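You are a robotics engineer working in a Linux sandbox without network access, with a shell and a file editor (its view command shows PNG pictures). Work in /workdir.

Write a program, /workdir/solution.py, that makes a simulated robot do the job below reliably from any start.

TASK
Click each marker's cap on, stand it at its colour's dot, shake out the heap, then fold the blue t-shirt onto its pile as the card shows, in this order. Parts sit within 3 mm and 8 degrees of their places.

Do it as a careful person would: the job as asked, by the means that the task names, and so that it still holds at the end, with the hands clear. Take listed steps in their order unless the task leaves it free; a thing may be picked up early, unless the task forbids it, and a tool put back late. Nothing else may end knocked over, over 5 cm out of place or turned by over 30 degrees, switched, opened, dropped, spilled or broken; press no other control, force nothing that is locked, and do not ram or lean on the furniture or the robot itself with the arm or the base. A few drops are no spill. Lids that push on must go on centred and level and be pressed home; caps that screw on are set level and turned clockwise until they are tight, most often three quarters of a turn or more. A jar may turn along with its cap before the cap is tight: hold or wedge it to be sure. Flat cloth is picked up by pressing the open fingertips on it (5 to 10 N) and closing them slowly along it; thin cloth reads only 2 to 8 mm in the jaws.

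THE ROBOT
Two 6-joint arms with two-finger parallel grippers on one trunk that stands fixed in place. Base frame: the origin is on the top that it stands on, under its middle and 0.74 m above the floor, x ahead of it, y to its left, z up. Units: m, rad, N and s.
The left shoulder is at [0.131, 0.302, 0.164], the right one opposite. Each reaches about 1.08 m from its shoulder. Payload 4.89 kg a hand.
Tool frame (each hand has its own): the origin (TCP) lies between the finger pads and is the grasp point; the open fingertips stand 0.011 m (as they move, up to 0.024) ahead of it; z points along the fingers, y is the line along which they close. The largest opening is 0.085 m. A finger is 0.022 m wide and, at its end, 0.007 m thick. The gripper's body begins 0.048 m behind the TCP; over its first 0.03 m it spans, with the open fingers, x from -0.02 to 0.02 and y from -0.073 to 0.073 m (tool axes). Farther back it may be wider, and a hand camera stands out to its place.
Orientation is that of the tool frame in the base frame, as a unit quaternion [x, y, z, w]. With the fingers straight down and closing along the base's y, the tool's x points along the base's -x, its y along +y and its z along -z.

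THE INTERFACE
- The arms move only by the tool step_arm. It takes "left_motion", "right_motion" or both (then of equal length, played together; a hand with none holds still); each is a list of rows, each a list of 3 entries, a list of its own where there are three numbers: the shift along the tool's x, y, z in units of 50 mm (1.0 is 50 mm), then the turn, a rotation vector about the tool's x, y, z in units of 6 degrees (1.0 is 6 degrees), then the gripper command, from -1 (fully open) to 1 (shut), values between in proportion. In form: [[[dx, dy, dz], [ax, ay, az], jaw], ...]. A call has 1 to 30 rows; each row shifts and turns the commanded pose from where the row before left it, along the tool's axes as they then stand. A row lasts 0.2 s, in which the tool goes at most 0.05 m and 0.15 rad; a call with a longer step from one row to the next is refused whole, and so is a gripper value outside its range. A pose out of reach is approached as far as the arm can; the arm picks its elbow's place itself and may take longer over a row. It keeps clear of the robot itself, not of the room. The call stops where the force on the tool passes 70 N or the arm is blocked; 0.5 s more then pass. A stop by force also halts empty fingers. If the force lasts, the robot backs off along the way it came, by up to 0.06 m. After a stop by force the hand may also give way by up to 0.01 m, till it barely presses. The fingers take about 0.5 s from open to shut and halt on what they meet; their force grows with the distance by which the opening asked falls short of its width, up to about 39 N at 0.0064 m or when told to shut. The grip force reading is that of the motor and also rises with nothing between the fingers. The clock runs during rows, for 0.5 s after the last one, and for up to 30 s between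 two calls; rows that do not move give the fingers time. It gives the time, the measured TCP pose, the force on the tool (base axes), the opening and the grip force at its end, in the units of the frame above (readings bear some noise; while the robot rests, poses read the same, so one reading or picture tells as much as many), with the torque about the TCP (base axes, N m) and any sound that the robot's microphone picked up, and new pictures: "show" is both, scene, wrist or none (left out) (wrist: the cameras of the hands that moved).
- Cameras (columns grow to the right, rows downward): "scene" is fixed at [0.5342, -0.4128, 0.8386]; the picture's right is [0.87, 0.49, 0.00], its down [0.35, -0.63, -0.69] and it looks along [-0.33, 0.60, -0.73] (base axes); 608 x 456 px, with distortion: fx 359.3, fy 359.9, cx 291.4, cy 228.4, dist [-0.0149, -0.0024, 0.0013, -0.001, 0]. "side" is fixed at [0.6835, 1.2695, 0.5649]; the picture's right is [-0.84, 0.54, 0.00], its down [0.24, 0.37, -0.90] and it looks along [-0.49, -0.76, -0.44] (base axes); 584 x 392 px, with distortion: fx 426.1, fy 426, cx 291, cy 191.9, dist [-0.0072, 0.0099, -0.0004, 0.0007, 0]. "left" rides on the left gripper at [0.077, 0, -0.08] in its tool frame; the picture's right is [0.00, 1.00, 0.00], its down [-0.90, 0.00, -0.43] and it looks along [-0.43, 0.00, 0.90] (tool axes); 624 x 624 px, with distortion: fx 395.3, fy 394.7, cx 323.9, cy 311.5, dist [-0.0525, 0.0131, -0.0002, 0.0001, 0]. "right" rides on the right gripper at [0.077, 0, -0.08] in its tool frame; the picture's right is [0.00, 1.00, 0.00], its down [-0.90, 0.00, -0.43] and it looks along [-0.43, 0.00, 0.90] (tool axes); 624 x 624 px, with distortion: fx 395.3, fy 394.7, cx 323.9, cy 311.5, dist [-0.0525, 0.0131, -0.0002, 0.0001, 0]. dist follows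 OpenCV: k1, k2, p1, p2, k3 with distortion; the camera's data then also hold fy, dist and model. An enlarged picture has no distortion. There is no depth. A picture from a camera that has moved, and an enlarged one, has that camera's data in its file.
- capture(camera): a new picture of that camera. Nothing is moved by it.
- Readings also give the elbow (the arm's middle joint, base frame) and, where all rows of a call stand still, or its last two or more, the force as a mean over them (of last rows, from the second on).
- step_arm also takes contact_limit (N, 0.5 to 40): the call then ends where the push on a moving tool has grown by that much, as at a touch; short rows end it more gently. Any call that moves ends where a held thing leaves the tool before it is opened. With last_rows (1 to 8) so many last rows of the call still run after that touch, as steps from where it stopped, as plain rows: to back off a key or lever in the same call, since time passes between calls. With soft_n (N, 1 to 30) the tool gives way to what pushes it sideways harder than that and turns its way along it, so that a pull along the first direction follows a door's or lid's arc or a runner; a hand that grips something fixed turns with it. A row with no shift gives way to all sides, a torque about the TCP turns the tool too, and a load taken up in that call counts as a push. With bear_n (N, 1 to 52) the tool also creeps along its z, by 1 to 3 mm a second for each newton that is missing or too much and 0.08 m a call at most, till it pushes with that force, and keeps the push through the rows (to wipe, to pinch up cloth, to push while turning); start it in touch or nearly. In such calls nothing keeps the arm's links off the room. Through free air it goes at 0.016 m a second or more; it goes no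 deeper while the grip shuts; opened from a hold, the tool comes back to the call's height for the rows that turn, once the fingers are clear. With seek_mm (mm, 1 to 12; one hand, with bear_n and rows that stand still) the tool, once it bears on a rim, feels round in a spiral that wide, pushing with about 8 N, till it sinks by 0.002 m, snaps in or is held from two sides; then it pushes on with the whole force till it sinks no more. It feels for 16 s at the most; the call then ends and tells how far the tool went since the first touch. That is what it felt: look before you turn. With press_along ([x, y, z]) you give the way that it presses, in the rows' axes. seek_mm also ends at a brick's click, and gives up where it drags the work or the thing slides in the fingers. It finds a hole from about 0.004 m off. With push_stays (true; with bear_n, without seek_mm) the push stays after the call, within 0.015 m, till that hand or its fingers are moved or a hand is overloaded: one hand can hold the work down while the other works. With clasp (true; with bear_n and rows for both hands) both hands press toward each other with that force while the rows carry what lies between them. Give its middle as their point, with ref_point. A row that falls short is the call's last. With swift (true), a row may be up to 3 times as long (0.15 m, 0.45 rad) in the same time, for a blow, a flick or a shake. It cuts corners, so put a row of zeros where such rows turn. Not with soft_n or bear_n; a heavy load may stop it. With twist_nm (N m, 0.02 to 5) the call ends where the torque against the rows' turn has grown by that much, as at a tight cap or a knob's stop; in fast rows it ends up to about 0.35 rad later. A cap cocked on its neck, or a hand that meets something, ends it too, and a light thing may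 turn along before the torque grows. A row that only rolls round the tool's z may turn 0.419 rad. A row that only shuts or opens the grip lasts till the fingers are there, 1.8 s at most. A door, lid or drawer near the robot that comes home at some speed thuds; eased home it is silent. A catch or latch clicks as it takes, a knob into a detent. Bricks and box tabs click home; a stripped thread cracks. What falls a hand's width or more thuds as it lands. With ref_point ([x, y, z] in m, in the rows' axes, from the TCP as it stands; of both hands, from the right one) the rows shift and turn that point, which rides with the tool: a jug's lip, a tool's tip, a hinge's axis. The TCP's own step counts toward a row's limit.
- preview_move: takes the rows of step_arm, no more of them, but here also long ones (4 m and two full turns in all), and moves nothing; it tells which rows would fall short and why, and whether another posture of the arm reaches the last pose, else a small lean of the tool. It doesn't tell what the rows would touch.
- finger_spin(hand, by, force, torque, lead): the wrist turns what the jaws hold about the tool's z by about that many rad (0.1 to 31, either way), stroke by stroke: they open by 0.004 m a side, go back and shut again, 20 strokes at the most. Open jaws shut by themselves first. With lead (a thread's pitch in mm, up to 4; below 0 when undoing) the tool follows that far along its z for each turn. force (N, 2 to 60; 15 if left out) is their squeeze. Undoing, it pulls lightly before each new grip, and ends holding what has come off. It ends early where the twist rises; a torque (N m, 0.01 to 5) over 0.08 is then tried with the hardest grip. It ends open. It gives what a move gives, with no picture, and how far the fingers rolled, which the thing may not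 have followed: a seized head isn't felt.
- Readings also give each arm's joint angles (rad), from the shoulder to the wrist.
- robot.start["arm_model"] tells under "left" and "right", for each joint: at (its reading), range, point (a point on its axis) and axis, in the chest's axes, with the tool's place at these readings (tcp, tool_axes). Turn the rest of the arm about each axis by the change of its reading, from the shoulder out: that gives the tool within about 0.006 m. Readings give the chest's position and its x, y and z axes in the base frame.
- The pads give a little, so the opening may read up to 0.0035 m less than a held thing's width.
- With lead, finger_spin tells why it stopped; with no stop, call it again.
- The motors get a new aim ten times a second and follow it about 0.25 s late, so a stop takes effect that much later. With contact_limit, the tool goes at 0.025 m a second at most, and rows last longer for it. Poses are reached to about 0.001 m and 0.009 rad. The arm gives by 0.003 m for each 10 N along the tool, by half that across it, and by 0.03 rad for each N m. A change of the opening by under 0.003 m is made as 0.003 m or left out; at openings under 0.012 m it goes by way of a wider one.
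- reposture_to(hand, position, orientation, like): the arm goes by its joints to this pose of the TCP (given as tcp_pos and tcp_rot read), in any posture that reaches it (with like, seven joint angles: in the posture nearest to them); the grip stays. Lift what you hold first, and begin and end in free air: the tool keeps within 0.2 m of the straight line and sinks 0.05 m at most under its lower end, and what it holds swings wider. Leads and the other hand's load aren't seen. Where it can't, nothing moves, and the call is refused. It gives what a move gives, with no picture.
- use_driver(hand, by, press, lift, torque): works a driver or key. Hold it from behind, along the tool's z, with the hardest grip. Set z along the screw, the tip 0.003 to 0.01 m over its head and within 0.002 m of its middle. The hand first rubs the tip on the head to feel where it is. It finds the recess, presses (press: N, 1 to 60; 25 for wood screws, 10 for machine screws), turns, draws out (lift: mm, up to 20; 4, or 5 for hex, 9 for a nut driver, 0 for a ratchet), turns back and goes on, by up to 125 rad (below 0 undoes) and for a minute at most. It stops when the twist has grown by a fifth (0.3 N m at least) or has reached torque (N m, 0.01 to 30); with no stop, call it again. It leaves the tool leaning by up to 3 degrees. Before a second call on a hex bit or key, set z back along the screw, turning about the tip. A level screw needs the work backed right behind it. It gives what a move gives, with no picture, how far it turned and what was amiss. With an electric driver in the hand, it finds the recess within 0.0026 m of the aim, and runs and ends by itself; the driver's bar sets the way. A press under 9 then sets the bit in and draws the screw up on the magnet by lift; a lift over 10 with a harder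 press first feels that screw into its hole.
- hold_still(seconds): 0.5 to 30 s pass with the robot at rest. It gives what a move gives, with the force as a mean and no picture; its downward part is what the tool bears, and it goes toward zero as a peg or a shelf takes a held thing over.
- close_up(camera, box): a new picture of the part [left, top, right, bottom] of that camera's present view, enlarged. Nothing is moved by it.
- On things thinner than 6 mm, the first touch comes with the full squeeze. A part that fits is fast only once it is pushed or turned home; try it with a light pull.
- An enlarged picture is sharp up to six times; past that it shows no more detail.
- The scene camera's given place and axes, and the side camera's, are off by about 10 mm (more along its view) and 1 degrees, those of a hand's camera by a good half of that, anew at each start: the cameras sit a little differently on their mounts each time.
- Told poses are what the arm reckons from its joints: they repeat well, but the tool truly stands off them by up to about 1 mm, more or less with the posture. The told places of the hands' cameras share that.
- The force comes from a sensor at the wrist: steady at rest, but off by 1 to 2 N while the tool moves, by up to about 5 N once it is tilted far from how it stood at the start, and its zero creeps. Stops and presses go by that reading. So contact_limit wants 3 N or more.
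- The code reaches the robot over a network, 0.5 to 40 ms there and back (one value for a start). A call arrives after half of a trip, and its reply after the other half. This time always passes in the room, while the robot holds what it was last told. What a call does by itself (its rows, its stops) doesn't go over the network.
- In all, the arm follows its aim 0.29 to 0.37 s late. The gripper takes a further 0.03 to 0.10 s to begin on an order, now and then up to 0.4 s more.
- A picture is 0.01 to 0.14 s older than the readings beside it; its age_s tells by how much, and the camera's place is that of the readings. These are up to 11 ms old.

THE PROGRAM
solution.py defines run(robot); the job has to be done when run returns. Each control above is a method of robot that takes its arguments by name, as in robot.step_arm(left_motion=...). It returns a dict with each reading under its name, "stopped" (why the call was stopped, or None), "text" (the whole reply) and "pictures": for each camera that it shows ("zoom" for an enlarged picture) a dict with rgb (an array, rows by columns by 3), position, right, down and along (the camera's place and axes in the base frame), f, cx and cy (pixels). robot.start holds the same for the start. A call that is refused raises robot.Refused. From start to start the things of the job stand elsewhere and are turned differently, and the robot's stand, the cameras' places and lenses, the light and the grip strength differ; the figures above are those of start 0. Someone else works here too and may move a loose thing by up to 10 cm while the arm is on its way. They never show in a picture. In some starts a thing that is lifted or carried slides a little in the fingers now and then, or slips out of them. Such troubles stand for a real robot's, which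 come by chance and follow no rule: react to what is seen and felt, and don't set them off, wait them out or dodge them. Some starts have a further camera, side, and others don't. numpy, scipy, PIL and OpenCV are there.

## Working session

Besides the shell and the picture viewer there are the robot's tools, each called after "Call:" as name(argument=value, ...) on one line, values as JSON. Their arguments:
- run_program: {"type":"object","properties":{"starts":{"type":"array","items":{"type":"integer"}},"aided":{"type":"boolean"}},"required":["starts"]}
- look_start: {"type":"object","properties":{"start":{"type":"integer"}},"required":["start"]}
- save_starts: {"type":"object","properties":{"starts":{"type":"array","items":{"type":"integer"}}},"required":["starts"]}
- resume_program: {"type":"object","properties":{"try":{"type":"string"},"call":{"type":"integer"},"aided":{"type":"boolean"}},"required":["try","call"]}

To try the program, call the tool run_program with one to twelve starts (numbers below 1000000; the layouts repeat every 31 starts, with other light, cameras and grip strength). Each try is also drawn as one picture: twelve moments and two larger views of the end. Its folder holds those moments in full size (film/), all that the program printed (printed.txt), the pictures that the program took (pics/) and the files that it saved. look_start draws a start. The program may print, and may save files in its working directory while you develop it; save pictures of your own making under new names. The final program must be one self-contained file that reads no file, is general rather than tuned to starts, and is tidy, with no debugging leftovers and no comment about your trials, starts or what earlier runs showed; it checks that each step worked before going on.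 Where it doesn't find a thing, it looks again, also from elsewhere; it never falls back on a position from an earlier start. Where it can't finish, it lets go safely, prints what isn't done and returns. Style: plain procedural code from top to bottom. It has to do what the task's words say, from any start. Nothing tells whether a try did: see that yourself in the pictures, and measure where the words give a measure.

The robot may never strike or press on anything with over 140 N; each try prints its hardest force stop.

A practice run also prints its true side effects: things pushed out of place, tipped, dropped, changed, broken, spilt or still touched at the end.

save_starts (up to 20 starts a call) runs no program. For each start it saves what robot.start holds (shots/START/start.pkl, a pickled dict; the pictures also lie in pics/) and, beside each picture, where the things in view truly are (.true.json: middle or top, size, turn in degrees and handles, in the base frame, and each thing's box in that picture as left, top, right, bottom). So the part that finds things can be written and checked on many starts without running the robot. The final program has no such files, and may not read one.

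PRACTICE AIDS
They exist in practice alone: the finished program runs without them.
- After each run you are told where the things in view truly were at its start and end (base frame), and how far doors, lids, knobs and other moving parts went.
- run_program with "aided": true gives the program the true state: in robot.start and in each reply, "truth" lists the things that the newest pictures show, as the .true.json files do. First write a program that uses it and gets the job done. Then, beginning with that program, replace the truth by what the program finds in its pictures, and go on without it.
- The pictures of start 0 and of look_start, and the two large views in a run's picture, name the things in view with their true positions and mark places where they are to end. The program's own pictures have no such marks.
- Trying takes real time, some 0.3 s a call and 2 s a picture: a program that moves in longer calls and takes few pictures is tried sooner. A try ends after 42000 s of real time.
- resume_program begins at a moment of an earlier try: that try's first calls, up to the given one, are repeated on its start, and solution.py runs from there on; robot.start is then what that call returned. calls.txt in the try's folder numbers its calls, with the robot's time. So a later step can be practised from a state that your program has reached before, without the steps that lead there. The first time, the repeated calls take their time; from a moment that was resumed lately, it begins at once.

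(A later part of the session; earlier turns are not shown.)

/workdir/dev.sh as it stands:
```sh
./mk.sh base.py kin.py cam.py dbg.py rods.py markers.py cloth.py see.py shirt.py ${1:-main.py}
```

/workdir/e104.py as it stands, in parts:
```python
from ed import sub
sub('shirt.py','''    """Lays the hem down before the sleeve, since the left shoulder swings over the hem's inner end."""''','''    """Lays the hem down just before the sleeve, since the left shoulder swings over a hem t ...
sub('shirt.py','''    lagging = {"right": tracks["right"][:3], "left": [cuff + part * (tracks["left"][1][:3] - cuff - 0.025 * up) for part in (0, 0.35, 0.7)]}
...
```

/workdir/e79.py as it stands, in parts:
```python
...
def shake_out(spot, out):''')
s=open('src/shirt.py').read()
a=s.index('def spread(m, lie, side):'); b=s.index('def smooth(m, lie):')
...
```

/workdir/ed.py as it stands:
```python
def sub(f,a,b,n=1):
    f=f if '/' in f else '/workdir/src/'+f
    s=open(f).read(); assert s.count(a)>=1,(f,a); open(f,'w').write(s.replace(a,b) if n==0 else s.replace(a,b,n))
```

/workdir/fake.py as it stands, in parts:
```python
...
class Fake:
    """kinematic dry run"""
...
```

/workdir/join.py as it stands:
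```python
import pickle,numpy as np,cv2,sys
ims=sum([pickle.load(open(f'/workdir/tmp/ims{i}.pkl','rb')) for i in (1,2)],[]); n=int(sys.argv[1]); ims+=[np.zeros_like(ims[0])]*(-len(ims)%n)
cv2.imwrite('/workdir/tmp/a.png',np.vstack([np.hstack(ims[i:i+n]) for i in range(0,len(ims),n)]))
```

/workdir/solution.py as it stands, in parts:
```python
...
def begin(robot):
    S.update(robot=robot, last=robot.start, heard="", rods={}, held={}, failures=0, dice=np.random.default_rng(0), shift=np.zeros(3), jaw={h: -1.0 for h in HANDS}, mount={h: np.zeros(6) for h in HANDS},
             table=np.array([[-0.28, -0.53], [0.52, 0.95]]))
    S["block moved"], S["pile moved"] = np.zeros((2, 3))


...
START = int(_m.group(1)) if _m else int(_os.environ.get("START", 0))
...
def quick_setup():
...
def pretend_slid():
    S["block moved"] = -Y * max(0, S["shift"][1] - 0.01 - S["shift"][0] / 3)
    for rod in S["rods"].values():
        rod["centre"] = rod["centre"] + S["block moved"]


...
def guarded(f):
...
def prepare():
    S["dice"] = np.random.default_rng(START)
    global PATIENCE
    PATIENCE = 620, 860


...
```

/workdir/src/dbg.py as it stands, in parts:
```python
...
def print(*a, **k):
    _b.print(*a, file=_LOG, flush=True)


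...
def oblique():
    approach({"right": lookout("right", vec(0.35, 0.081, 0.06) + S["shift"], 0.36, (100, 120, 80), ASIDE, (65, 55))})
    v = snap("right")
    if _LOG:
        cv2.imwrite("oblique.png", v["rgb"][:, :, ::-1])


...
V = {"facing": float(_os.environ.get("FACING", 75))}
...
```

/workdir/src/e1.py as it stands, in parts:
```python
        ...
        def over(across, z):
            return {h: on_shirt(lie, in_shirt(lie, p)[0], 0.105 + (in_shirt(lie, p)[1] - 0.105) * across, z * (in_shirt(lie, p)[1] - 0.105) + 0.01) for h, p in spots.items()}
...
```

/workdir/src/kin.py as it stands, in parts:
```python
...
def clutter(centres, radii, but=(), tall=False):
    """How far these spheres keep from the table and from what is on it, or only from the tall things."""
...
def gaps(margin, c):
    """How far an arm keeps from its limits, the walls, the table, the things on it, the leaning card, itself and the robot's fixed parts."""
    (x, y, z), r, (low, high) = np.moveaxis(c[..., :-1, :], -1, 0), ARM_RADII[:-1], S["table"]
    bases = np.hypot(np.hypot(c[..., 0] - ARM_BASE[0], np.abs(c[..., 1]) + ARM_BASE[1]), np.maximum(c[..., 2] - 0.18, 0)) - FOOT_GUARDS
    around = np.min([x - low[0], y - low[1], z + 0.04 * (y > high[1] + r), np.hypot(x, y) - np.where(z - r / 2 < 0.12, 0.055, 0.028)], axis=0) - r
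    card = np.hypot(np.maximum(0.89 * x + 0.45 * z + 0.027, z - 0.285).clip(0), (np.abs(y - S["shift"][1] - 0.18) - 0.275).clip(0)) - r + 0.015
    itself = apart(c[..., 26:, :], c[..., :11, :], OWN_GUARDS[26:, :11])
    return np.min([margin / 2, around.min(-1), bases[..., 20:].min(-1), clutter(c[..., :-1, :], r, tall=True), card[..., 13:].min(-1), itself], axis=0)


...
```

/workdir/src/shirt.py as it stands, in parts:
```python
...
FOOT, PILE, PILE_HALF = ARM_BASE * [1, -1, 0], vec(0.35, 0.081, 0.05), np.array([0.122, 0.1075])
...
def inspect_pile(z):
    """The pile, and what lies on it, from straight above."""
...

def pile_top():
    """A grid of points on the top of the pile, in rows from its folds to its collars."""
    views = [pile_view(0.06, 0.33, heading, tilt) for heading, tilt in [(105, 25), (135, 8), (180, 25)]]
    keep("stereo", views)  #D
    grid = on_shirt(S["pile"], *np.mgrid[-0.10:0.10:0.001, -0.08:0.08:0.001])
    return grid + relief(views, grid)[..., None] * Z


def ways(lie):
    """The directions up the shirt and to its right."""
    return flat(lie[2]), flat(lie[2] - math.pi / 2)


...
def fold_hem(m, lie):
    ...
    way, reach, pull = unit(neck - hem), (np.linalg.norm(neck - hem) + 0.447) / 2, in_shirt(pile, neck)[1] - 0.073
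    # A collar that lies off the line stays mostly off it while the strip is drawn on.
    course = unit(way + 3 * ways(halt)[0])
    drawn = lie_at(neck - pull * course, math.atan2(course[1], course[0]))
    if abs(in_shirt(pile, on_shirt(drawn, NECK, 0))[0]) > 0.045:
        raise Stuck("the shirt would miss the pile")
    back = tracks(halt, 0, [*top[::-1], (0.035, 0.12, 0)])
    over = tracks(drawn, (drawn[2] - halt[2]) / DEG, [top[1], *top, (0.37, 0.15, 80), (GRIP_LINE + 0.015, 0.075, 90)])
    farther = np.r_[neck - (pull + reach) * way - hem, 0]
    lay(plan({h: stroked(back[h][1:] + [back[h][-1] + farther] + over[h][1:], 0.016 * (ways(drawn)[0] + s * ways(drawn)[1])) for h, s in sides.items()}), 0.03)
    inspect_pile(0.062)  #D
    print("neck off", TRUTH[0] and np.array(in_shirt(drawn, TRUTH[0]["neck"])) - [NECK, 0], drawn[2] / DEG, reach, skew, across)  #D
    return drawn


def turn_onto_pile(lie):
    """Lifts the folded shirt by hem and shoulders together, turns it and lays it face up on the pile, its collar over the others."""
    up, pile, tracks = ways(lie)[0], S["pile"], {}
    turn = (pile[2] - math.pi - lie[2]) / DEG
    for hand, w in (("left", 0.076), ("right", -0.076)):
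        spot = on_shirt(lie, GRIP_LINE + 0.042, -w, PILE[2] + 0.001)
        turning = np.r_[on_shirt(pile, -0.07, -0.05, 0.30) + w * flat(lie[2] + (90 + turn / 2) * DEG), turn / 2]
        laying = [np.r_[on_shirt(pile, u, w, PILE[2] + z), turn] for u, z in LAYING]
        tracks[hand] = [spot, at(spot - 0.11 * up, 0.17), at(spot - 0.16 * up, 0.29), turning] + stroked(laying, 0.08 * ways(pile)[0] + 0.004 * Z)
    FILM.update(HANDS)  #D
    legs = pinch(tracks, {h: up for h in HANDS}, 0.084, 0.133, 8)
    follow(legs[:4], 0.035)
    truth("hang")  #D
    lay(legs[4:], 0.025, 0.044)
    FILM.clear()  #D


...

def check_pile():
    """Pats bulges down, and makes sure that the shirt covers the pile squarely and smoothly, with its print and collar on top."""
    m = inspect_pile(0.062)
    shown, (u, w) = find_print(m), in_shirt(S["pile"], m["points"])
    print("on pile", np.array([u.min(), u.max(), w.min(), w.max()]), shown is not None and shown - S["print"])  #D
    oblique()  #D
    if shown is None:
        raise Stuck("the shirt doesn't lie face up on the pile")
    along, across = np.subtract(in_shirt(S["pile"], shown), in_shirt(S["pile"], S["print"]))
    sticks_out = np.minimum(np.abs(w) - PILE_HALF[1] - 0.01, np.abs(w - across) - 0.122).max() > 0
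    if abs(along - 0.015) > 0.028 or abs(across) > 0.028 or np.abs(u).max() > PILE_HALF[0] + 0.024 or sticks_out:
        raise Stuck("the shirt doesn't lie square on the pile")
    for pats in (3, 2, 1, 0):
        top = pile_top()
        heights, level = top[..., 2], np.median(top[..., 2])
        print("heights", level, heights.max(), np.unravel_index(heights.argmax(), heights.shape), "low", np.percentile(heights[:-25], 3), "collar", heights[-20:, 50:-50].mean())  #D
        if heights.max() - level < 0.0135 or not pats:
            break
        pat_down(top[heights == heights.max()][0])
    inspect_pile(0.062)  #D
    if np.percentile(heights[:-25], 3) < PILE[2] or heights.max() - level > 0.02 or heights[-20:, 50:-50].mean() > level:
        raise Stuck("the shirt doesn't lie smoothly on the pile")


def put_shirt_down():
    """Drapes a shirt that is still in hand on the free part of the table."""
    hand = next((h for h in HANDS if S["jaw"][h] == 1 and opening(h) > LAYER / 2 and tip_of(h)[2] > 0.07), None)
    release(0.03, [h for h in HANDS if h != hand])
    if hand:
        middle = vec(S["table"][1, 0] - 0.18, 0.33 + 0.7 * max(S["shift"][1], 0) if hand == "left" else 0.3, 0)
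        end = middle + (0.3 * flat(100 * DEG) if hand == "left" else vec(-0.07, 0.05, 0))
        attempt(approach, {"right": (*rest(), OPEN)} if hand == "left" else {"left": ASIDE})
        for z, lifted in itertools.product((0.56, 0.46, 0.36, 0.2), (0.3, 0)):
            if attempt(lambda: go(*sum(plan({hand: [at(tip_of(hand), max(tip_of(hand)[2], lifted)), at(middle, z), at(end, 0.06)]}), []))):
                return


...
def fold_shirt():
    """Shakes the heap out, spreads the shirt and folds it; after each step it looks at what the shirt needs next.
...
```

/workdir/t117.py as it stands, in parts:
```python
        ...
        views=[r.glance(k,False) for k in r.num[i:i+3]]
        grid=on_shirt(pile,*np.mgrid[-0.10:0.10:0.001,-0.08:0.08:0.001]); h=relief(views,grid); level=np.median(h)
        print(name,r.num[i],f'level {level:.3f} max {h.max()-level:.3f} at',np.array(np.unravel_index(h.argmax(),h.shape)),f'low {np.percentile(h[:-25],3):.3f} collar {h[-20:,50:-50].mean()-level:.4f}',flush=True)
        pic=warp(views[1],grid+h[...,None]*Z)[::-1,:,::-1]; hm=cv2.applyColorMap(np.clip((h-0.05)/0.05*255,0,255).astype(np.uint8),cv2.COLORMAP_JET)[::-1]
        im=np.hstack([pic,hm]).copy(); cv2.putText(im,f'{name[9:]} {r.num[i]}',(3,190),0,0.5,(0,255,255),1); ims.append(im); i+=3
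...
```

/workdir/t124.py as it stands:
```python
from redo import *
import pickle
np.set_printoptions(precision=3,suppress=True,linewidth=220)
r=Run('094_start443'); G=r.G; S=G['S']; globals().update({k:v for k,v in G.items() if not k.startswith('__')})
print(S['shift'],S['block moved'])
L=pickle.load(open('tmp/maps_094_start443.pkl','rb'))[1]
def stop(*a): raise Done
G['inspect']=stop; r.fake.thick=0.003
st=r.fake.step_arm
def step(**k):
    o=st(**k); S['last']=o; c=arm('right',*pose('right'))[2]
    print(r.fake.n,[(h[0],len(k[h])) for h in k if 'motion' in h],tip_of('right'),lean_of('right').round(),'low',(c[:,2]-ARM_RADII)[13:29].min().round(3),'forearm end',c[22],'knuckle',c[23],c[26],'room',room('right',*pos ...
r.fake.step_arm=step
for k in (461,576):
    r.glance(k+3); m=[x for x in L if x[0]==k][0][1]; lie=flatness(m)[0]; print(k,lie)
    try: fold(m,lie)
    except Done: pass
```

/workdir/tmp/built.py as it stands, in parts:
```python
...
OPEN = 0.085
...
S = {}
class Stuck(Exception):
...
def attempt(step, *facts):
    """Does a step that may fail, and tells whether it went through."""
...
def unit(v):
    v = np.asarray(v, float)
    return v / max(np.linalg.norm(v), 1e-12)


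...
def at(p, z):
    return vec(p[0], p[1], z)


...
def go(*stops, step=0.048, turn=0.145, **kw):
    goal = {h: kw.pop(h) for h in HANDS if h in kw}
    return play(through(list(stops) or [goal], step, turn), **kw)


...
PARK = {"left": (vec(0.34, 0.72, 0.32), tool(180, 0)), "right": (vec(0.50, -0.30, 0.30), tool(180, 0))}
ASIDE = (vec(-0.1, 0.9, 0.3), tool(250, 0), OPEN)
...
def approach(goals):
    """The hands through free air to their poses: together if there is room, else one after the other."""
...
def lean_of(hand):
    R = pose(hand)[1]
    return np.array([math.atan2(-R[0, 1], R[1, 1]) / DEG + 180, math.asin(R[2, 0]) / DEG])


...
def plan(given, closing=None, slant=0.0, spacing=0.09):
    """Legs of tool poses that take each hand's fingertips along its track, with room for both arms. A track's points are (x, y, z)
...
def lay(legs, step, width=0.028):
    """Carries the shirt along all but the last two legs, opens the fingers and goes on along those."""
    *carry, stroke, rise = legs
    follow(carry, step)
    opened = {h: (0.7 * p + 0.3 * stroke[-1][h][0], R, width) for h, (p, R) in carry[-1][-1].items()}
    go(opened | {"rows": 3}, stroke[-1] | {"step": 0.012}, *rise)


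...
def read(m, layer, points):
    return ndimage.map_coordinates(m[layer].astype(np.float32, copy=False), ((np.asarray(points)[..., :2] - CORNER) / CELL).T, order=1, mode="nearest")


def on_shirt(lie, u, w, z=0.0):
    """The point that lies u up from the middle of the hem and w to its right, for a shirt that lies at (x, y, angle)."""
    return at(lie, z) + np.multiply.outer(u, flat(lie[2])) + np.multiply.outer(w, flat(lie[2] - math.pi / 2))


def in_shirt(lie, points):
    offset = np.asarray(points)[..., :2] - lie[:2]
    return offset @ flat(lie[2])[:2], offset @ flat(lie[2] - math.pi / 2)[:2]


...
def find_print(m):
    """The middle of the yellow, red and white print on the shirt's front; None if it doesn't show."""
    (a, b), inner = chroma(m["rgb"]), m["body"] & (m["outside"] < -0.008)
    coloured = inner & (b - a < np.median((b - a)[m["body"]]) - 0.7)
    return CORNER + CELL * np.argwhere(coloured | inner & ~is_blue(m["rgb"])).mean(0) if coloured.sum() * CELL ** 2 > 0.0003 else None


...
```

View /workdir/tmp/a.png

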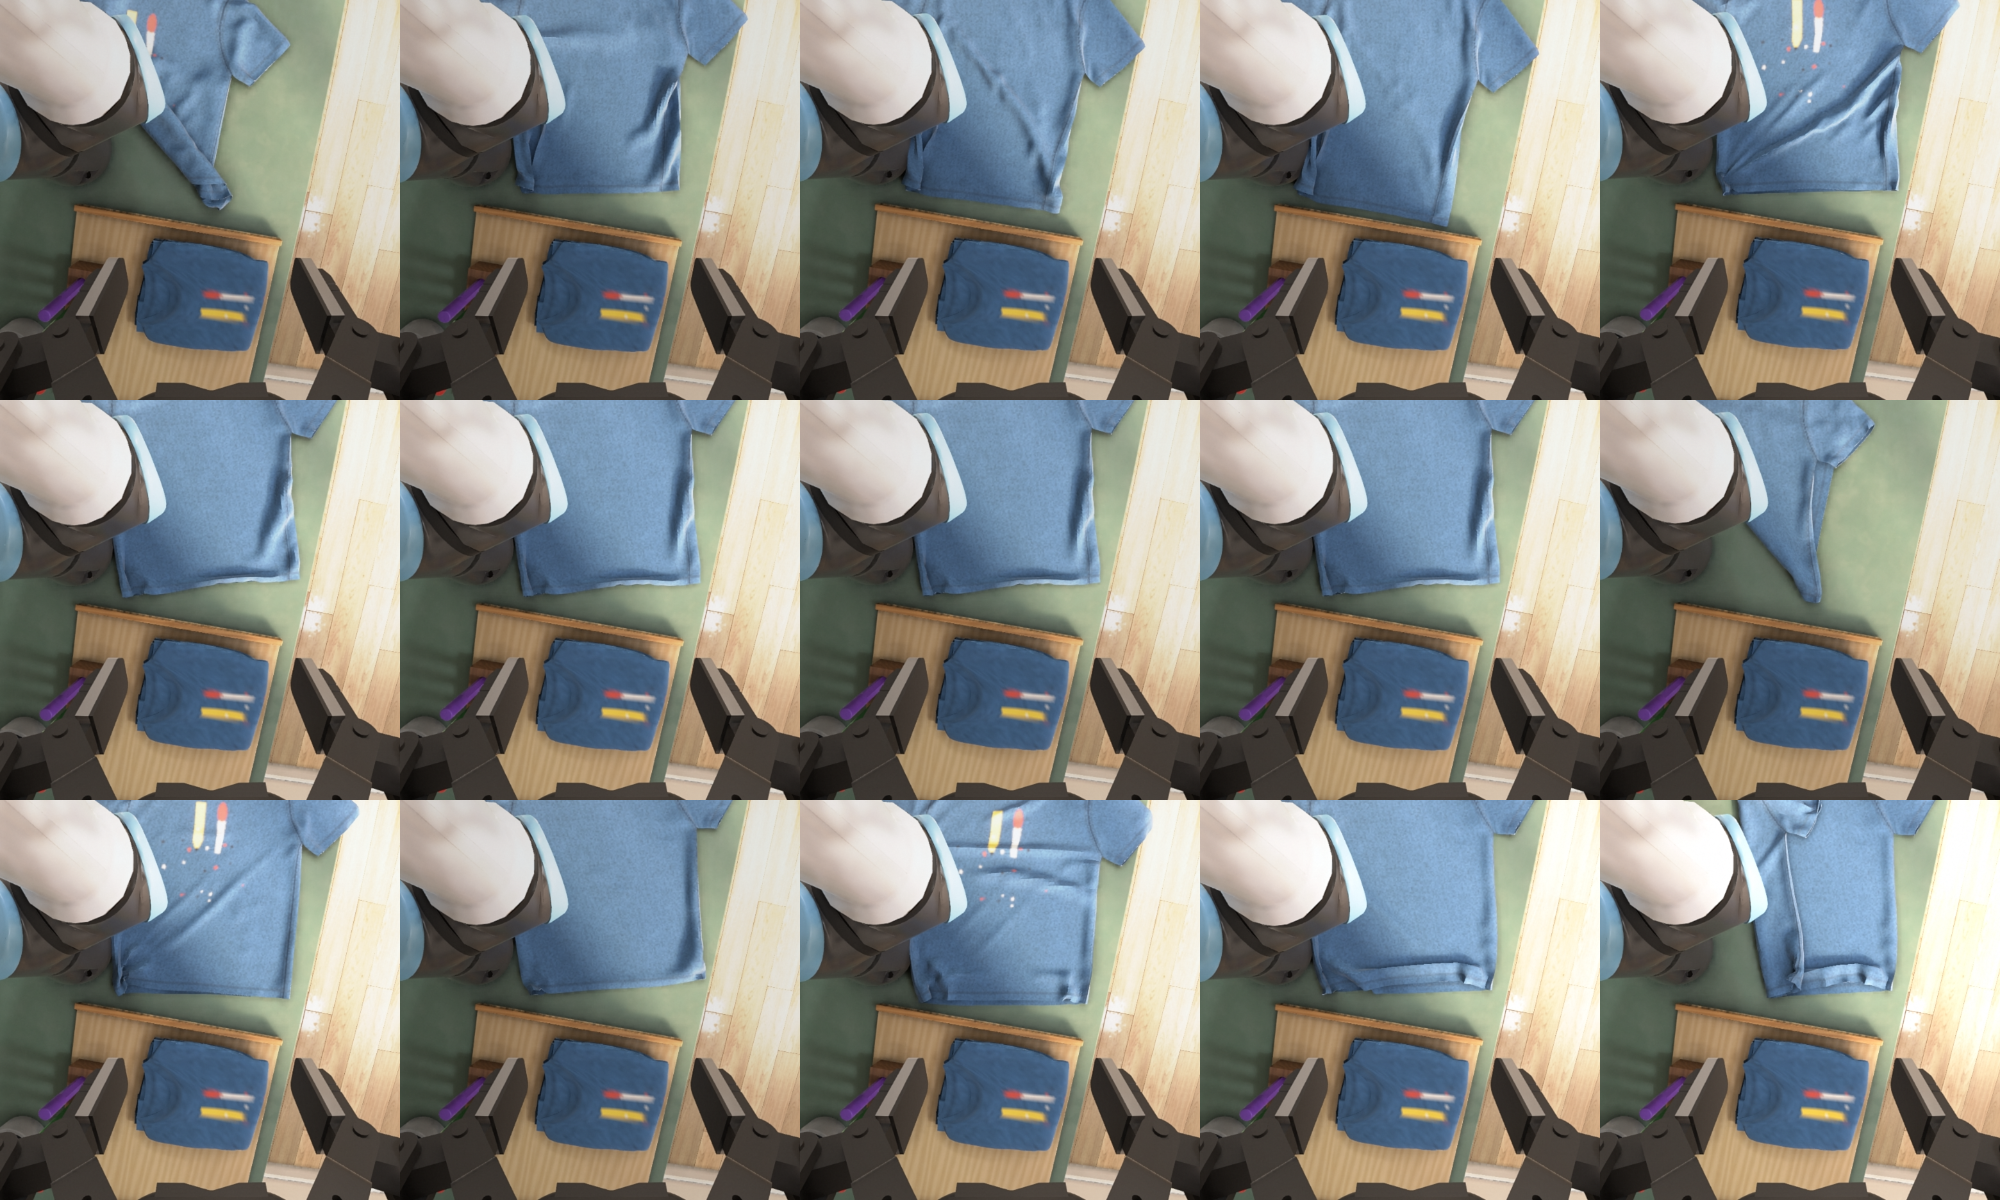

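```bash
cd /workdir; cp src/kin.py src/kin_v7.py; sed -i "s/'L',tip_of('left'),lean_of('left').round())/'cap',clutter(2*c[27:28]-c[28:29],0.05,tall=True).round(3))/" t124.py; python t124.py | cut -c1-80,150-220; cat dry6.py | head -40
```

```text
[0.  0.1 0. ] [-0.   -0.09 -0.  ]
461 [0.329 0.381 1.83 ]
1 [('l', 15)] [0.331 0.355 0.358] [100.  18.] low 0.441 forearm end [0.403 0.138p 0.392
2 [('r', 7)] [0.172 0.359 0.07 ] [125.  45.] low 0.179 forearm end [0.341 0.066  0.062
3 [('l', 6), ('r', 6)] [0.174 0.353 0.011] [105.  30.] low 0.158 forearm end [0. 0.011 cap 0.001
4 [('l', 3), ('r', 3)] [0.174 0.353 0.011] [105.  30.] low 0.158 forearm end [0. 0.011 cap 0.001
5 [('l', 3), ('r', 3)] [0.174 0.353 0.011] [105.  30.] low 0.158 forearm end [0. 0.011 cap 0.001
6 [('l', 3), ('r', 3)] [0.174 0.353 0.011] [105.  30.] low 0.158 forearm end [0. 0.011 cap 0.001
7 [('l', 5), ('r', 5)] [0.174 0.353 0.011] [105.  30.] low 0.158 forearm end [0. 0.011 cap 0.001
8 [('l', 12), ('r', 12)] [0.305 0.393 0.014] [105.  45.] low 0.108 forearm end [om 0.015 cap 0.044
9 [('r', 3)] [0.305 0.393 0.014] [125.  45.] low 0.133 forearm end [0.452 0.09   0.074
10 [('r', 7)] [0.334 0.4   0.084] [125.  58.] low 0.152 forearm end [0.492 0.064p 0.092
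11 [('r', 9)] [0.424 0.036 0.269] [130.  10.] low 0.472 forearm end [ 0.438 -0.1 0.07 cap 0.388
12 [('l', 5)] [0.424 0.036 0.269] [130.  10.] low 0.472 forearm end [ 0.438 -0.1 0.07 cap 0.388
13 [('l', 7)] [0.424 0.036 0.269] [130.  10.] low 0.472 forearm end [ 0.438 -0.1 0.07 cap 0.388
576 [0.324 0.377 1.812]
14 [('r', 8)] [0.424 0.036 0.269] [130.  10.] low 0.472 forearm end [ 0.438 -0.1 0.07 cap 0.388
15 [('l', 17)] [0.424 0.036 0.269] [130.  10.] low 0.472 forearm end [ 0.438 -0.m 0.07 cap 0.388
16 [('r', 10)] [0.176 0.365 0.07 ] [124.  45.] low 0.177 forearm end [0.342 0.07ap 0.061
17 [('l', 4), ('r', 4)] [0.179 0.36  0.011] [124.  30.] low 0.171 forearm end [0m 0.012 cap 0.04
18 [('l', 3), ('r', 3)] [0.179 0.36  0.011] [124.  30.] low 0.171 forearm end [0m 0.012 cap 0.04
19 [('l', 3), ('r', 3)] [0.179 0.36  0.011] [124.  30.] low 0.171 forearm end [0m 0.012 cap 0.04
20 [('l', 3), ('r', 3)] [0.179 0.36  0.011] [124.  30.] low 0.171 forearm end [0m 0.012 cap 0.04
21 [('l', 5), ('r', 5)] [0.179 0.36  0.011] [124.  30.] low 0.171 forearm end [0m 0.012 cap 0.04
22 [('l', 13), ('r', 13)] [0.287 0.392 0.014] [124.  45.] low 0.13 forearm end [om 0.02 cap 0.07
23 [('r', 1)] [0.287 0.392 0.014] [124.  45.] low 0.13 forearm end [0.435 0.088 0.07
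24 [('r', 7)] [0.317 0.399 0.084] [124.  58.] low 0.148 forearm end [0.476 0.061p 0.087
25 [('r', 9)] [0.424 0.036 0.269] [130.  10.] low 0.472 forearm end [ 0.438 -0.1 0.07 cap 0.388
26 [('l', 9)] [0.424 0.036 0.269] [130.  10.] low 0.472 forearm end [ 0.438 -0.1 0.07 cap 0.388
27 [('l', 7)] [0.424 0.036 0.269] [130.  10.] low 0.472 forearm end [ 0.438 -0.1 0.07 cap 0.388
"""fold_hem then the approach for the turn, with random lies and collars"""
import sys, os, numpy as np, cv2, time
from fake import Fake
np.set_printoptions(precision=3,suppress=True,linewidth=200)
src=open('solution.py').read().replace('    inspect_pile(0.062)  #D\n    print("neck off"','    print("neck off"')
def one(n,lie0,off,inspect=False):
    os.environ['START']=str(n)
    G={}; exec(src,G); S=G['S']
    f=Fake(n%31,G); f.thick=0.007; log=[]
    G['keep']=G['film']=G['truth']=lambda *a: None
    G['say']=lambda t='': log.append(t); G['print']=lambda *a: None
    G['begin'](f); G['quick_setup'](); G['pretend_slid']()
    S['pile']=np.r_[(G['PILE']+S['shift'])[:2],np.pi]
    lie=G['best_lie']()+lie0
    H=G['HALF_SHIRT']; full=np.clip(np.vstack([H,(H*[1,-1])[::-1]]),[-1,-.092],[1,.092])
    poly=G['on_shirt'](lie,*full.T)[:,:2]
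    body=np.zeros(G['CELLS'],np.uint8); cv2.fillPoly(body,[((poly-G['CORNER'])/0.002)[:,::-1].round().astype(np.int32)],1); body=body>0
    m=dict(points=G['CORNER']+0.002*np.argwhere(body))
    G['look_at_collar']=lambda l: G['on_shirt'](l,0.476+off[0],off[1])
    G['glance']=lambda *a: None
    stage='view'
    try:
        G['approach']({'left':G['ASIDE']}); G['pile_view'](0.05,0.4,120,15)
        stage='hem'; d=G['fold_hem'](m,lie)
        log.append([ (h,G['lean_of'](h).round(),G['leeway'](h,[G['pose'](h)],None).round(3)) for h in G['HANDS']])
        stage='turn'
        if inspect: G['pile_view'](0.05,0.4,120,15)
        G['turn_onto_pile'](d)
        log.append([ (h,G['lean_of'](h).round(),G['leeway'](h,[G['pose'](h)],None).round(3)) for h in G['HANDS']])
        stage='check'; G['pile_view'](0.05,0.4,120,15)
        return 'ok',log
    except G['Stuck'] as e:
        return f'FAIL {stage}: {e}',log
if __name__=='__main__':
    if sys.argv[1]=='414':
        for i in (True,False): print(one(414,np.array([-0.007,-0.026,-0.078]),(-0.002,-0.021),i))
    else:
        rng=np.random.default_rng(int(sys.argv[1]))
        for k in range(int(sys.argv[2])):
            n=[4,0,4,3,13][k%5]; l=rng.normal(size=3)*[.012,.012,.06]+[-.005,-.015,-.05]; off=rng.normal(size=2)*[.008,.018]+[0,-.005]; t=time.time()
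```

```bash
cd /workdir; python - <<'E'
from ed import sub
sub('kin.py','''    return np.min([margin / 2, around.min(-1), bases[..., 20:].min(-1), clutter(c[..., :-1, :], r, tall=True), card[..., 13:].min(-1), itself], axis=0)''','''    wrist_cap = 2 * c[..., 27:28, :] - c[..., 28:29, :]
    things = clutter(np.concatenate([c[..., :-1, :], wrist_cap], axis=-2), np.r_[r, 0.054], tall=True)
    return np.min([margin / 2, around.min(-1), bases[..., 20:].min(-1), things, card[..., 13:].min(-1), itself], axis=0)''')
E
sed -e 's/-0.10:0.10:0.001,-0.08:0.08/-0.10:0.12:0.001,-0.09:0.09/' -e "s/collar {h\[-20:,50:-50\].mean()-level:.4f}/collar {h[180:200,60:-60].mean()-level:.4f} {h[180:205,15:-15].max()-level:.4f} {np.percentile(h[180:205,15:-15],85)-level:.4f} {(h[185:205,15:-15].max(0)-h[160:170,15:-15].mean(0)).max():.4f}/" -e 's/(h-0.05)\/0.05/(h-0.055)\/0.04/' t117.py > t125.py
(python t125.py 1 094_start442:438 094_start444:748 094_start445:406 094_start437:461 094_start444:472 094_start438:489 & python t125.py 2 094_start434:416 094_start436:448 094_start439:534 094_start440:395 094_start441:390 094_start443:640; wait); python join.py 5
```

```text
094_start442 440 level 0.077 max 0.012 at [205  56] low 0.067 collar -0.0044 0.0090 0.0030 0.0166
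094_start434 418 level 0.074 max 0.013 at [0 0] low 0.069 collar -0.0074 0.0050 0.0010 0.0043
094_start444 750 level 0.075 max 0.020 at [190  34] low 0.067 collar 0.0035 0.0200 0.0160 0.0270
094_start436 450 level 0.077 max 0.010 at [12 12] low 0.068 collar -0.0131 0.0000 -0.0020 0.0012
094_start444 763 level 0.075 max 0.021 at [169 141] low 0.068 collar 0.0041 0.0200 0.0120 0.0265
094_start444 774 level 0.074 max 0.016 at [175 142] low 0.067 collar 0.0012 0.0160 0.0090 0.0217
094_start444 784 level 0.074 max 0.014 at [178 145] low 0.068 collar 0.0025 0.0140 0.0070 0.0190
094_start439 536 level 0.074 max 0.019 at [ 29 179] low 0.067 collar -0.0077 0.0090 0.0040 0.0073
094_start439 548 level 0.074 max 0.010 at [211  35] low 0.067 collar -0.0087 0.0090 0.0040 0.0070
094_start445 408 level 0.074 max 0.020 at [202 150] low 0.067 collar -0.0008 0.0200 0.0070 0.0244
094_start445 420 level 0.075 max 0.020 at [187 177] low 0.068 collar -0.0026 0.0120 0.0030 0.0188
094_start440 397 level 0.074 max 0.022 at [ 12 178] low 0.067 collar -0.0081 0.0010 -0.0010 0.0069
094_start440 410 level 0.074 max 0.009 at [  0 140] low 0.067 collar -0.0085 0.0010 -0.0010 0.0060
094_start437 463 level 0.075 max 0.014 at [76 54] low 0.060 collar -0.0176 -0.0010 -0.0070 0.0057
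094_start441 392 level 0.075 max 0.015 at [  7 157] low 0.069 collar -0.0084 0.0020 -0.0020 0.0060
094_start441 402 level 0.075 max 0.014 at [ 44 178] low 0.069 collar -0.0076 0.0020 -0.0010 0.0050
094_start438 491 level 0.077 max 0.020 at [ 36 167] low 0.071 collar -0.0022 0.0030 0.0000 0.0066
094_start443 642 level 0.079 max 0.014 at [172 177] low 0.068 collar -0.0082 0.0020 -0.0010 0.0096
094_start438 504 level 0.078 max 0.043 at [202  64] low 0.072 collar -0.0027 0.0430 -0.0010 0.0446
094_start438 516 level 0.078 max 0.042 at [200  89] low 0.072 collar -0.0018 0.0420 0.0010 0.0450
094_start438 528 level 0.078 max 0.041 at [201  73] low 0.071 collar -0.0018 0.0410 0.0010 0.0440
```

View /workdir/tmp/a.png

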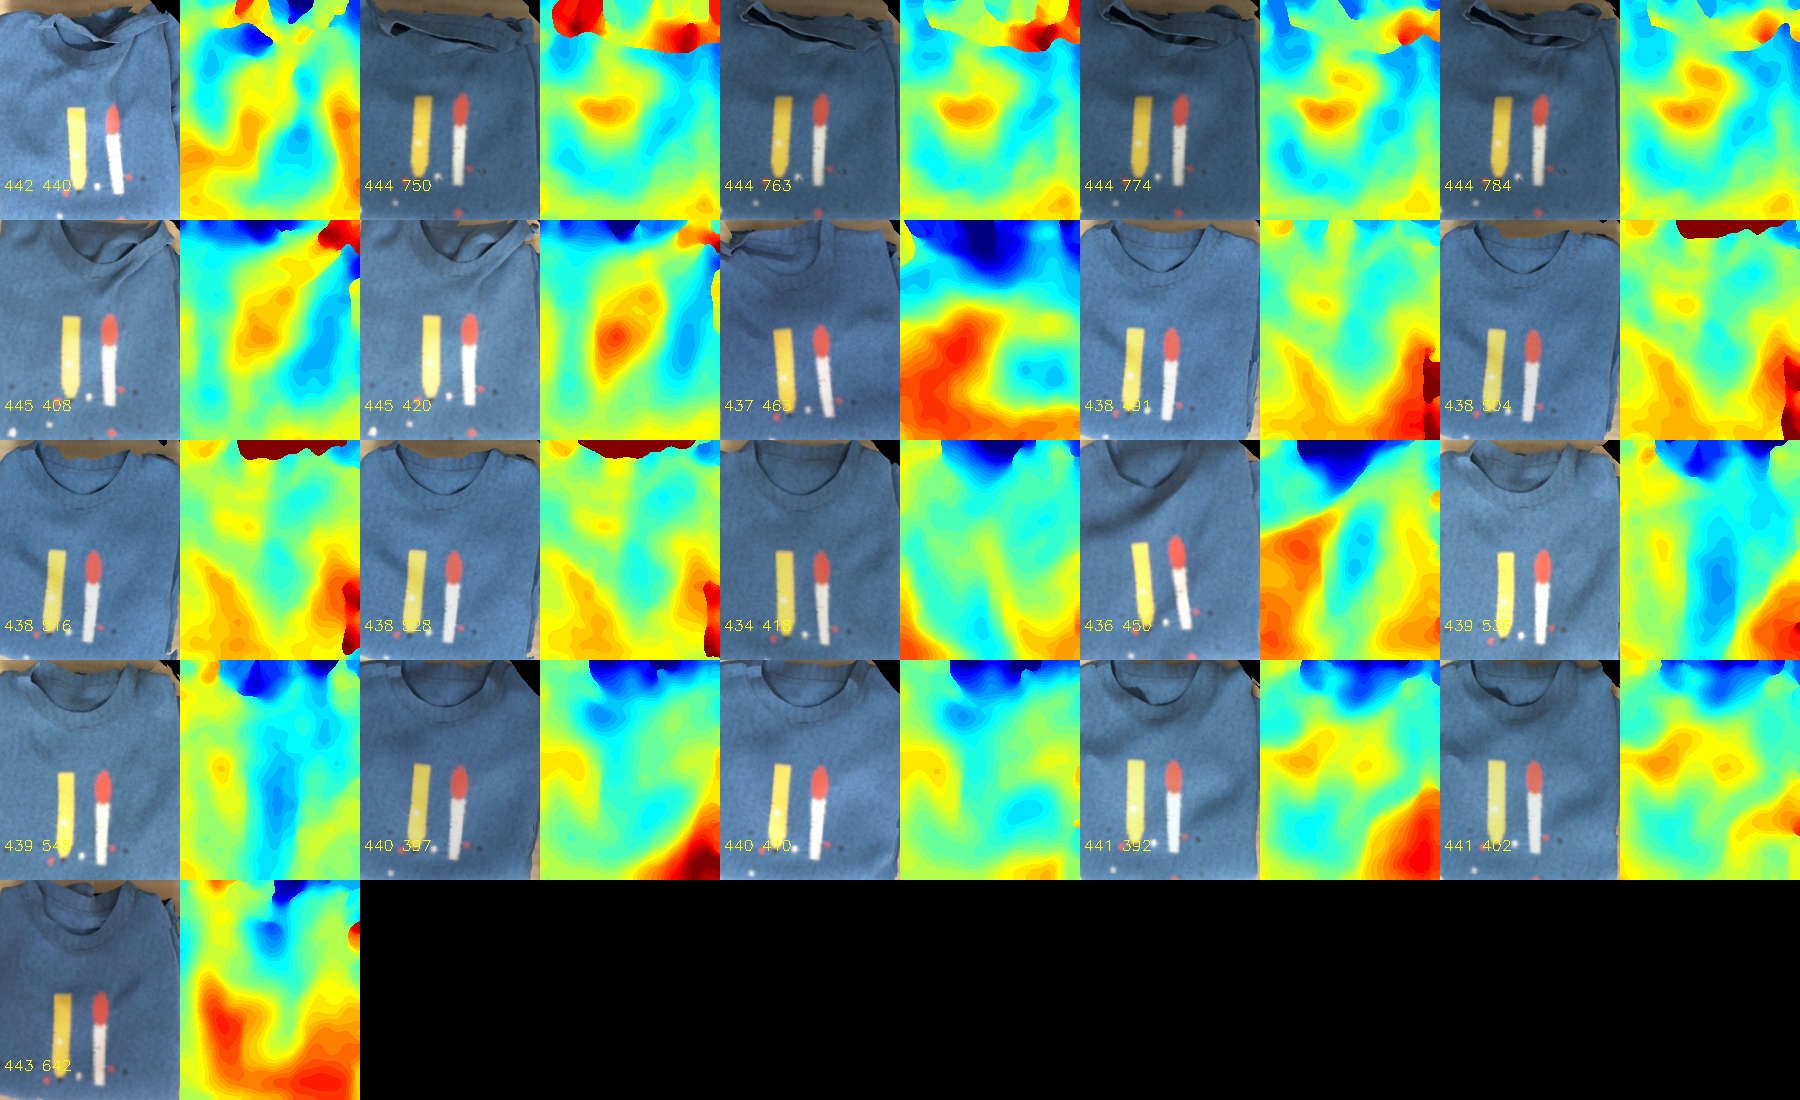

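```bash
cd /workdir; python - <<'E'
from ed import sub
sub('shirt.py','''def pile_top():
    """A grid of points on the top of the pile, in rows from its folds to its collars."""''','''def pile_top(across=0.0):
    """A grid of points on the top of the pile, so far to its side, in rows from its folds to its collars."""''')
sub('shirt.py','''    grid = on_shirt(S["pile"], *np.mgrid[-0.10:0.10:0.001, -0.08:0.08:0.001])
''','''    grid = on_shirt(S["pile"], *np.mgrid[-0.095:0.10:0.001, -0.075:0.075:0.001]) + across * ways(S["pile"])[1]
''')
sub('shirt.py','''    lay(legs[4:], 0.025, 0.044)
''','''    # The trailing fingers close in at the end of the stroke, which rolls the collar's edge out fully.
    rolling = [{h: (p + on * ways(pile)[0], R, gap) for h, (p, R) in legs[-2][-1].items()} for on, gap in [(0.004, 0.034), (0.007, 0.025), (0.01, 0.016), (0.01, 0.016)]]
    lay(legs[4:-1] + [rolling + legs[-1]], 0.025, 0.044)
''')
s=open('src/shirt.py').read()
a=s.index('def check_pile():'); b=s.index('def put_shirt_down():')
s=s[:a]+'''def brush(hand, start, end):
    """Moves the back of the shut fingers from one point at the pile to another."""
    approach({"right": (*PARK["right"], OPEN)} if hand == "left" else {"left": ASIDE})
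    hover, *legs, rise = plan({hand: [at(start, 0.12), start, end, at(end, 0.12)]}, {hand: unit(at(end - start, 0))})
    approach({hand: (*hover[0][hand], 0.0)})
    go(*(stop | {"step": 0.012} for stop in sum(legs, [])), *rise)
    print("brush", hand, in_shirt(S["pile"], start), in_shirt(S["pile"], end), start[2], lean_of(hand))  #D


def square_up():
    """Tucks in what sticks out at the pile's sides, and makes sure that the shirt covers it face up. Gives how far the shirt lies to the side."""
    for tucks in (3, 2, 1, 0):
        m = inspect_pile(0.062)
        shown, (u, w) = find_print(m), in_shirt(S["pile"], m["points"])
        print("on pile", np.array([u.min(), u.max(), w.min(), w.max()]), shown is not None and shown - S["print"])  #D
        if shown is None:
            raise Stuck("the shirt doesn't lie face up on the pile")
        along, across = np.subtract(in_shirt(S["pile"], shown), in_shirt(S["pile"], S["print"]))
        beyond = np.minimum(np.abs(w) - PILE_HALF[1], np.abs(w - across) - PILE_HALF[1])
        if abs(along - 0.015) > 0.028 or abs(across) > 0.028 or np.abs(u).max() > PILE_HALF[0] + 0.024 or beyond.max() > (0.035 if tucks else 0.013):
            raise Stuck("the shirt doesn't lie square on the pile")
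        if beyond.max() < 0.006 or not tucks:
            return across
        side, middle = np.sign(w[beyond.argmax()]), u[beyond.argmax()]
        start, end = on_shirt(S["pile"], middle, side * (0.14 + beyond.max()), 0.03), on_shirt(S["pile"], middle, across + 0.102 * side, PILE[2] + 0.002)
        attempt(brush, "left" if side > 0 else "right", start, end)


def check_pile():
    """Brushes a turned-over collar out and pats bulges down, and makes sure that the shirt lies squarely and smoothly on the pile."""
    for touches in (4, 3, 2, 1, 0):
        top = pile_top(square_up())
        heights, level = top[..., 2], np.median(top[..., 2])
        ridge = heights[-15:].max(0) - heights[-40:-30].mean(0)
        print("heights", level, heights.max(), np.unravel_index(heights.argmax(), heights.shape), "low", np.percentile(heights[:-25], 3), "collar", heights[-20:, 45:-45].mean(), "ridge", ridge.max())  #D
        if ridge.max() > 0.012 and touches:
            start = top[-45, ridge.argmax()] + 0.003 * Z
            attempt(brush, "right", start, at(start + 0.08 * ways(S["pile"])[0], level - 0.007))
        elif heights.max() > level + 0.0135 and touches:
            attempt(pat_down, top[heights == heights.max()][0])
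        else:
            break
    oblique()  #D
    turned_over = ridge.max() > 0.012 and heights[-20:, 45:-45].mean() > level
    if np.percentile(heights[:-25], 3) < PILE[2] or heights[5:-5, 5:-5].max() > level + 0.02 or turned_over:
        raise Stuck("the shirt doesn't lie smoothly on the pile")


'''+s[b:]
open('src/shirt.py','w').write(s)
sub('shirt.py','''        turning = np.r_[on_shirt(pile, -0.07''','''        spot = spot - V.get("deep", 0) * up  #D
        turning = np.r_[on_shirt(pile, -0.07''')
sub('shirt.py','''    farther = np.r_[neck - (pull''','''    over = {h: t[:-2] + [p + np.r_[V.get("side", 0) * ways(drawn)[1], 0] for p in t[-2:]] for h, t in over.items()}  #D
    farther = np.r_[neck - (pull''')
E
grep -n "^V\b\|VAR\|^V =" src/dbg.py; sed -n 1,60p src/dbg.py; grep -n "def failed" -A14 src/dbg.py;  grep -n "def guarded" -A14 src/dbg.py
```

```text
178:V = {"facing": float(_os.environ.get("FACING", 75))}

import time as _time, os as _os, re as _re, builtins as _b
_T0 = _time.time()
_m = _re.search(r"start(\d+)", _os.getcwd())
START = int(_m.group(1)) if _m else int(_os.environ.get("START", 0))
np.set_printoptions(precision=3, suppress=True, linewidth=200)
_LOG = open("log.txt", "w") if _m else None


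def print(*a, **k):
    _b.print(*a, file=_LOG, flush=True)


def say(tag=""):
    r = S["last"]
    print(f"[{tag}] t={r['time']} wall={_time.time() - _T0:.0f}", *[f"| {h[0]} {np.round(r[h + '_tcp_pos'], 3).tolist()} F{r[h + '_contact_force']} w{r[h + '_gripper_width']:.4f}" for h in HANDS])


def shot(*cams):
    out = None
    for c in cams:
        r = S["robot"].capture(camera=c)
        for t in r.get("truth") or []:
            if t["name"] == "blue t-shirt":
                out = t
    if out:
        print("   truth", out["own_corners"], out["neck"], out["lies_open"], out["top_z"])
    return out


_call = call


def call(name, **kw):
    r = _call(name, **kw)
    extra = [l for l in r["text"].splitlines() if not _re.match(r"(time|left_|right_|chest|stopped in row|left joints|right joints|head pan|stops so far)", l)]
    if extra and _LOG:
        print("   ##", name, " | ".join(extra)[:300], [np.round(np.r_[r[h + "_tcp_pos"], r[h + "_tcp_rot"]], 3).tolist() for h in HANDS] if "meet" in r["text"] else "")
    return r


import pickle as _pickle
_count = [0]
_snap = snap
TRUTH = [None]


def snap(hand, tag=""):
    r = S["robot"].capture(camera=hand)
    v = view(r["pictures"][hand], hand)
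    t = [t for t in r.get("truth") or [] if t["name"] == "blue t-shirt"]
    TRUTH[0] = t[0] if t else None
    v["truth"] = r.get("truth")
    if tag:
        _count[0] += 1
        if t:
            print("   truth", tag, t[0].get("own_corners"), t[0].get("neck"), t[0].get("lies_open"), t[0].get("top_z"))
        if _LOG:
            _pickle.dump(dict(v=v, truth=TRUTH[0], shift=S["shift"], poses={h: pose(h) for h in HANDS}, all=r.get("truth")), open(f"v{_count[0]:02d}_{tag}.pkl", "wb"))
    return v
168:def failed(e):
169-    import traceback
170-    print("STUCK", e, [f.name for f in traceback.extract_tb(e.__traceback__)][1:], S["last"]["time"])
171-
172-
173-def true_rods(tag):
174-    r = S["robot"].capture(camera="scene")
175-    print("   true", tag, *[f"{t['name']} {t['centre']} {t.get('tilt')}" for t in r.get("truth") or [] if "marker" in t["name"]], sep=" | ")
176-
177-
178-V = {"facing": float(_os.environ.get("FACING", 75))}
179-
180-
181-def prepare():
182-    S["dice"] = np.random.default_rng(START)
138:def guarded(f):
139-    try:
140-        f()
141-    except Exception as e:
142-        import traceback
143-        print("CRASH", traceback.format_exc()[-700:])
144-        say("end")
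145-
146-
147-def truth(tag, hand="left"):
148-    snap(hand)
149-    t = TRUTH[0]
150-    print("   truth", tag, *(f"{h[0]} {tip_of(h)} {lean_of(h).round()}" for h in HANDS), *([t["own_corners"][:2], t["neck"], t["top_z"], t["corners"]] if t else []))
151-
152-
```

```bash
cd /workdir; python - <<'E'
from ed import sub
sub('shirt.py','''    for touches in (4, 3, 2, 1, 0):
        top = pile_top(square_up())
''','''    across = square_up()
    for touches in (4, 3, 2, 1, 0):
        top = pile_top(across)
''')
sub('shirt.py','''        raise Stuck("the shirt doesn't lie smoothly on the pile")
''','''        raise Stuck("the shirt doesn't lie smoothly on the pile")
    if touches < 4:
        square_up()
''')
sub('shirt.py','''np.minimum(np.abs(w) - PILE_HALF[1], np.abs(w - across) - PILE_HALF[1])''','''np.minimum(np.abs(w), np.abs(w - across)) - PILE_HALF[1]''')
E
cat > src/b6.py <<'E'


def run(robot):
    global PATIENCE, check_pile
    begin(robot)
    prepare()
    V.update(deep=(0.007, 0.013)[START % 2], side=(-0.018, -0.012, 0.018)[START % 3])
    print("V", V)
    PATIENCE, real = (200, 330), check_pile
    PILE_HALF[0] += 0.012
    check_pile = lambda: attempt(real)
    def job():
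        quick_setup()
        pretend_slid()
        try:
            fold_shirt()
            print("RESULT ok")
        except Stuck:
            pass
    guarded(job)
E
cat > dry7.py <<'E'
import sys, os, numpy as np, cv2, time
from fake import Fake
np.set_printoptions(precision=3,suppress=True,linewidth=200)
src=open('solution.py').read()
for n in map(int,sys.argv[1:]):
    os.environ['START']=str(n)
    G={}; exec(src,G); S=G['S']; f=Fake(n%31,G); f.thick=0.0
    G['keep']=G['film']=G['truth']=lambda *a: None; G['glance']=lambda *a: None
    G['print']=lambda *a: print('   ',a[1],np.array(a[2]),np.array(a[3]),a[5]) if a[0]=='brush' else None
    G['begin'](f); G['quick_setup'](); G['pretend_slid'](); P=S['pile']=np.r_[(G['PILE']+S['shift'])[:2],np.pi]; on=G['on_shirt']
    print('==',n,S['shift'])
    for hand,a,b in [('left',(u,0.155,0.03),(u,0.102,0.052)) for u in (-0.08,0,0.09)]+[('right',(u,-0.155,0.03),(u,-0.102,0.052)) for u in (-0.05,0.09)]+[('right',(0.055,w,0.072),(0.135,w,0.068)) for w in (-0.06,0,0.07)]:
        G['pile_view'](0.05,0.4,120,15)
        try: G['brush'](hand,on(P,*a),on(P,*b))
        except G['Stuck'] as e: print('   FAIL',hand,a,e)
E
./dev.sh b6.py; (python dry7.py 0 4 > tmp/a.txt 2>&1 & python dry7.py 3 13 > tmp/b.txt 2>&1; wait); cat tmp/a.txt tmp/b.txt
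```

```text
== 0 [0. 0. 0.]
    left [-0.08   0.155] [-0.08   0.102] [180.  -0.]
    left [0.    0.155] [0.    0.102] [180.  -0.]
    left [0.09  0.155] [0.09  0.102] [360.   0.]
    right [-0.05  -0.155] [-0.05  -0.102] [180.  -0.]
    right [ 0.09  -0.155] [ 0.09  -0.102] [180.   0.]
    right [ 0.055 -0.06 ] [ 0.135 -0.06 ] [270.  -0.]
    right [ 0.055 -0.   ] [0.135 0.   ] [270. -15.]
    right [0.055 0.07 ] [0.135 0.07 ] [270.  -0.]
== 4 [0.  0.1 0. ]
    left [-0.08   0.155] [-0.08   0.102] [180.   0.]
    left [0.    0.155] [0.    0.102] [180.   0.]
    left [0.09  0.155] [0.09  0.102] [180.  30.]
    right [-0.05  -0.155] [-0.05  -0.102] [180.   0.]
    right [ 0.09  -0.155] [ 0.09  -0.102] [360.   0.]
    right [ 0.055 -0.06 ] [ 0.135 -0.06 ] [270.  -0.]
    right [ 0.055 -0.   ] [0.135 0.   ] [270.  30.]
    right [0.055 0.07 ] [0.135 0.07 ] [270.   0.]
== 3 [0.05 0.05 0.  ]
    left [-0.08   0.155] [-0.08   0.102] [180.  -0.]
    left [0.    0.155] [0.    0.102] [180.  -0.]
    left [0.09  0.155] [0.09  0.102] [180.  -0.]
    right [-0.05  -0.155] [-0.05  -0.102] [180.   0.]
    right [ 0.09  -0.155] [ 0.09  -0.102] [180.  -0.]
    right [ 0.055 -0.06 ] [ 0.135 -0.06 ] [270. -30.]
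    right [ 0.055 -0.   ] [0.135 0.   ] [270.   0.]
    right [0.055 0.07 ] [0.135 0.07 ] [ 90. -15.]
== 13 [ 0.  -0.1  0. ]
    left [-0.08   0.155] [-0.08   0.102] [0. 0.]
    left [0.    0.155] [0.    0.102] [360.  -0.]
    left [0.09  0.155] [0.09  0.102] [360.  -0.]
    right [-0.05  -0.155] [-0.05  -0.102] [180.   0.]
    right [ 0.09  -0.155] [ 0.09  -0.102] [180.   0.]
    right [ 0.055 -0.06 ] [ 0.135 -0.06 ] [270.   0.]
    right [0.055 0.   ] [0.135 0.   ] [270. -15.]
    right [0.055 0.07 ] [0.135 0.07 ] [270.   0.]
```

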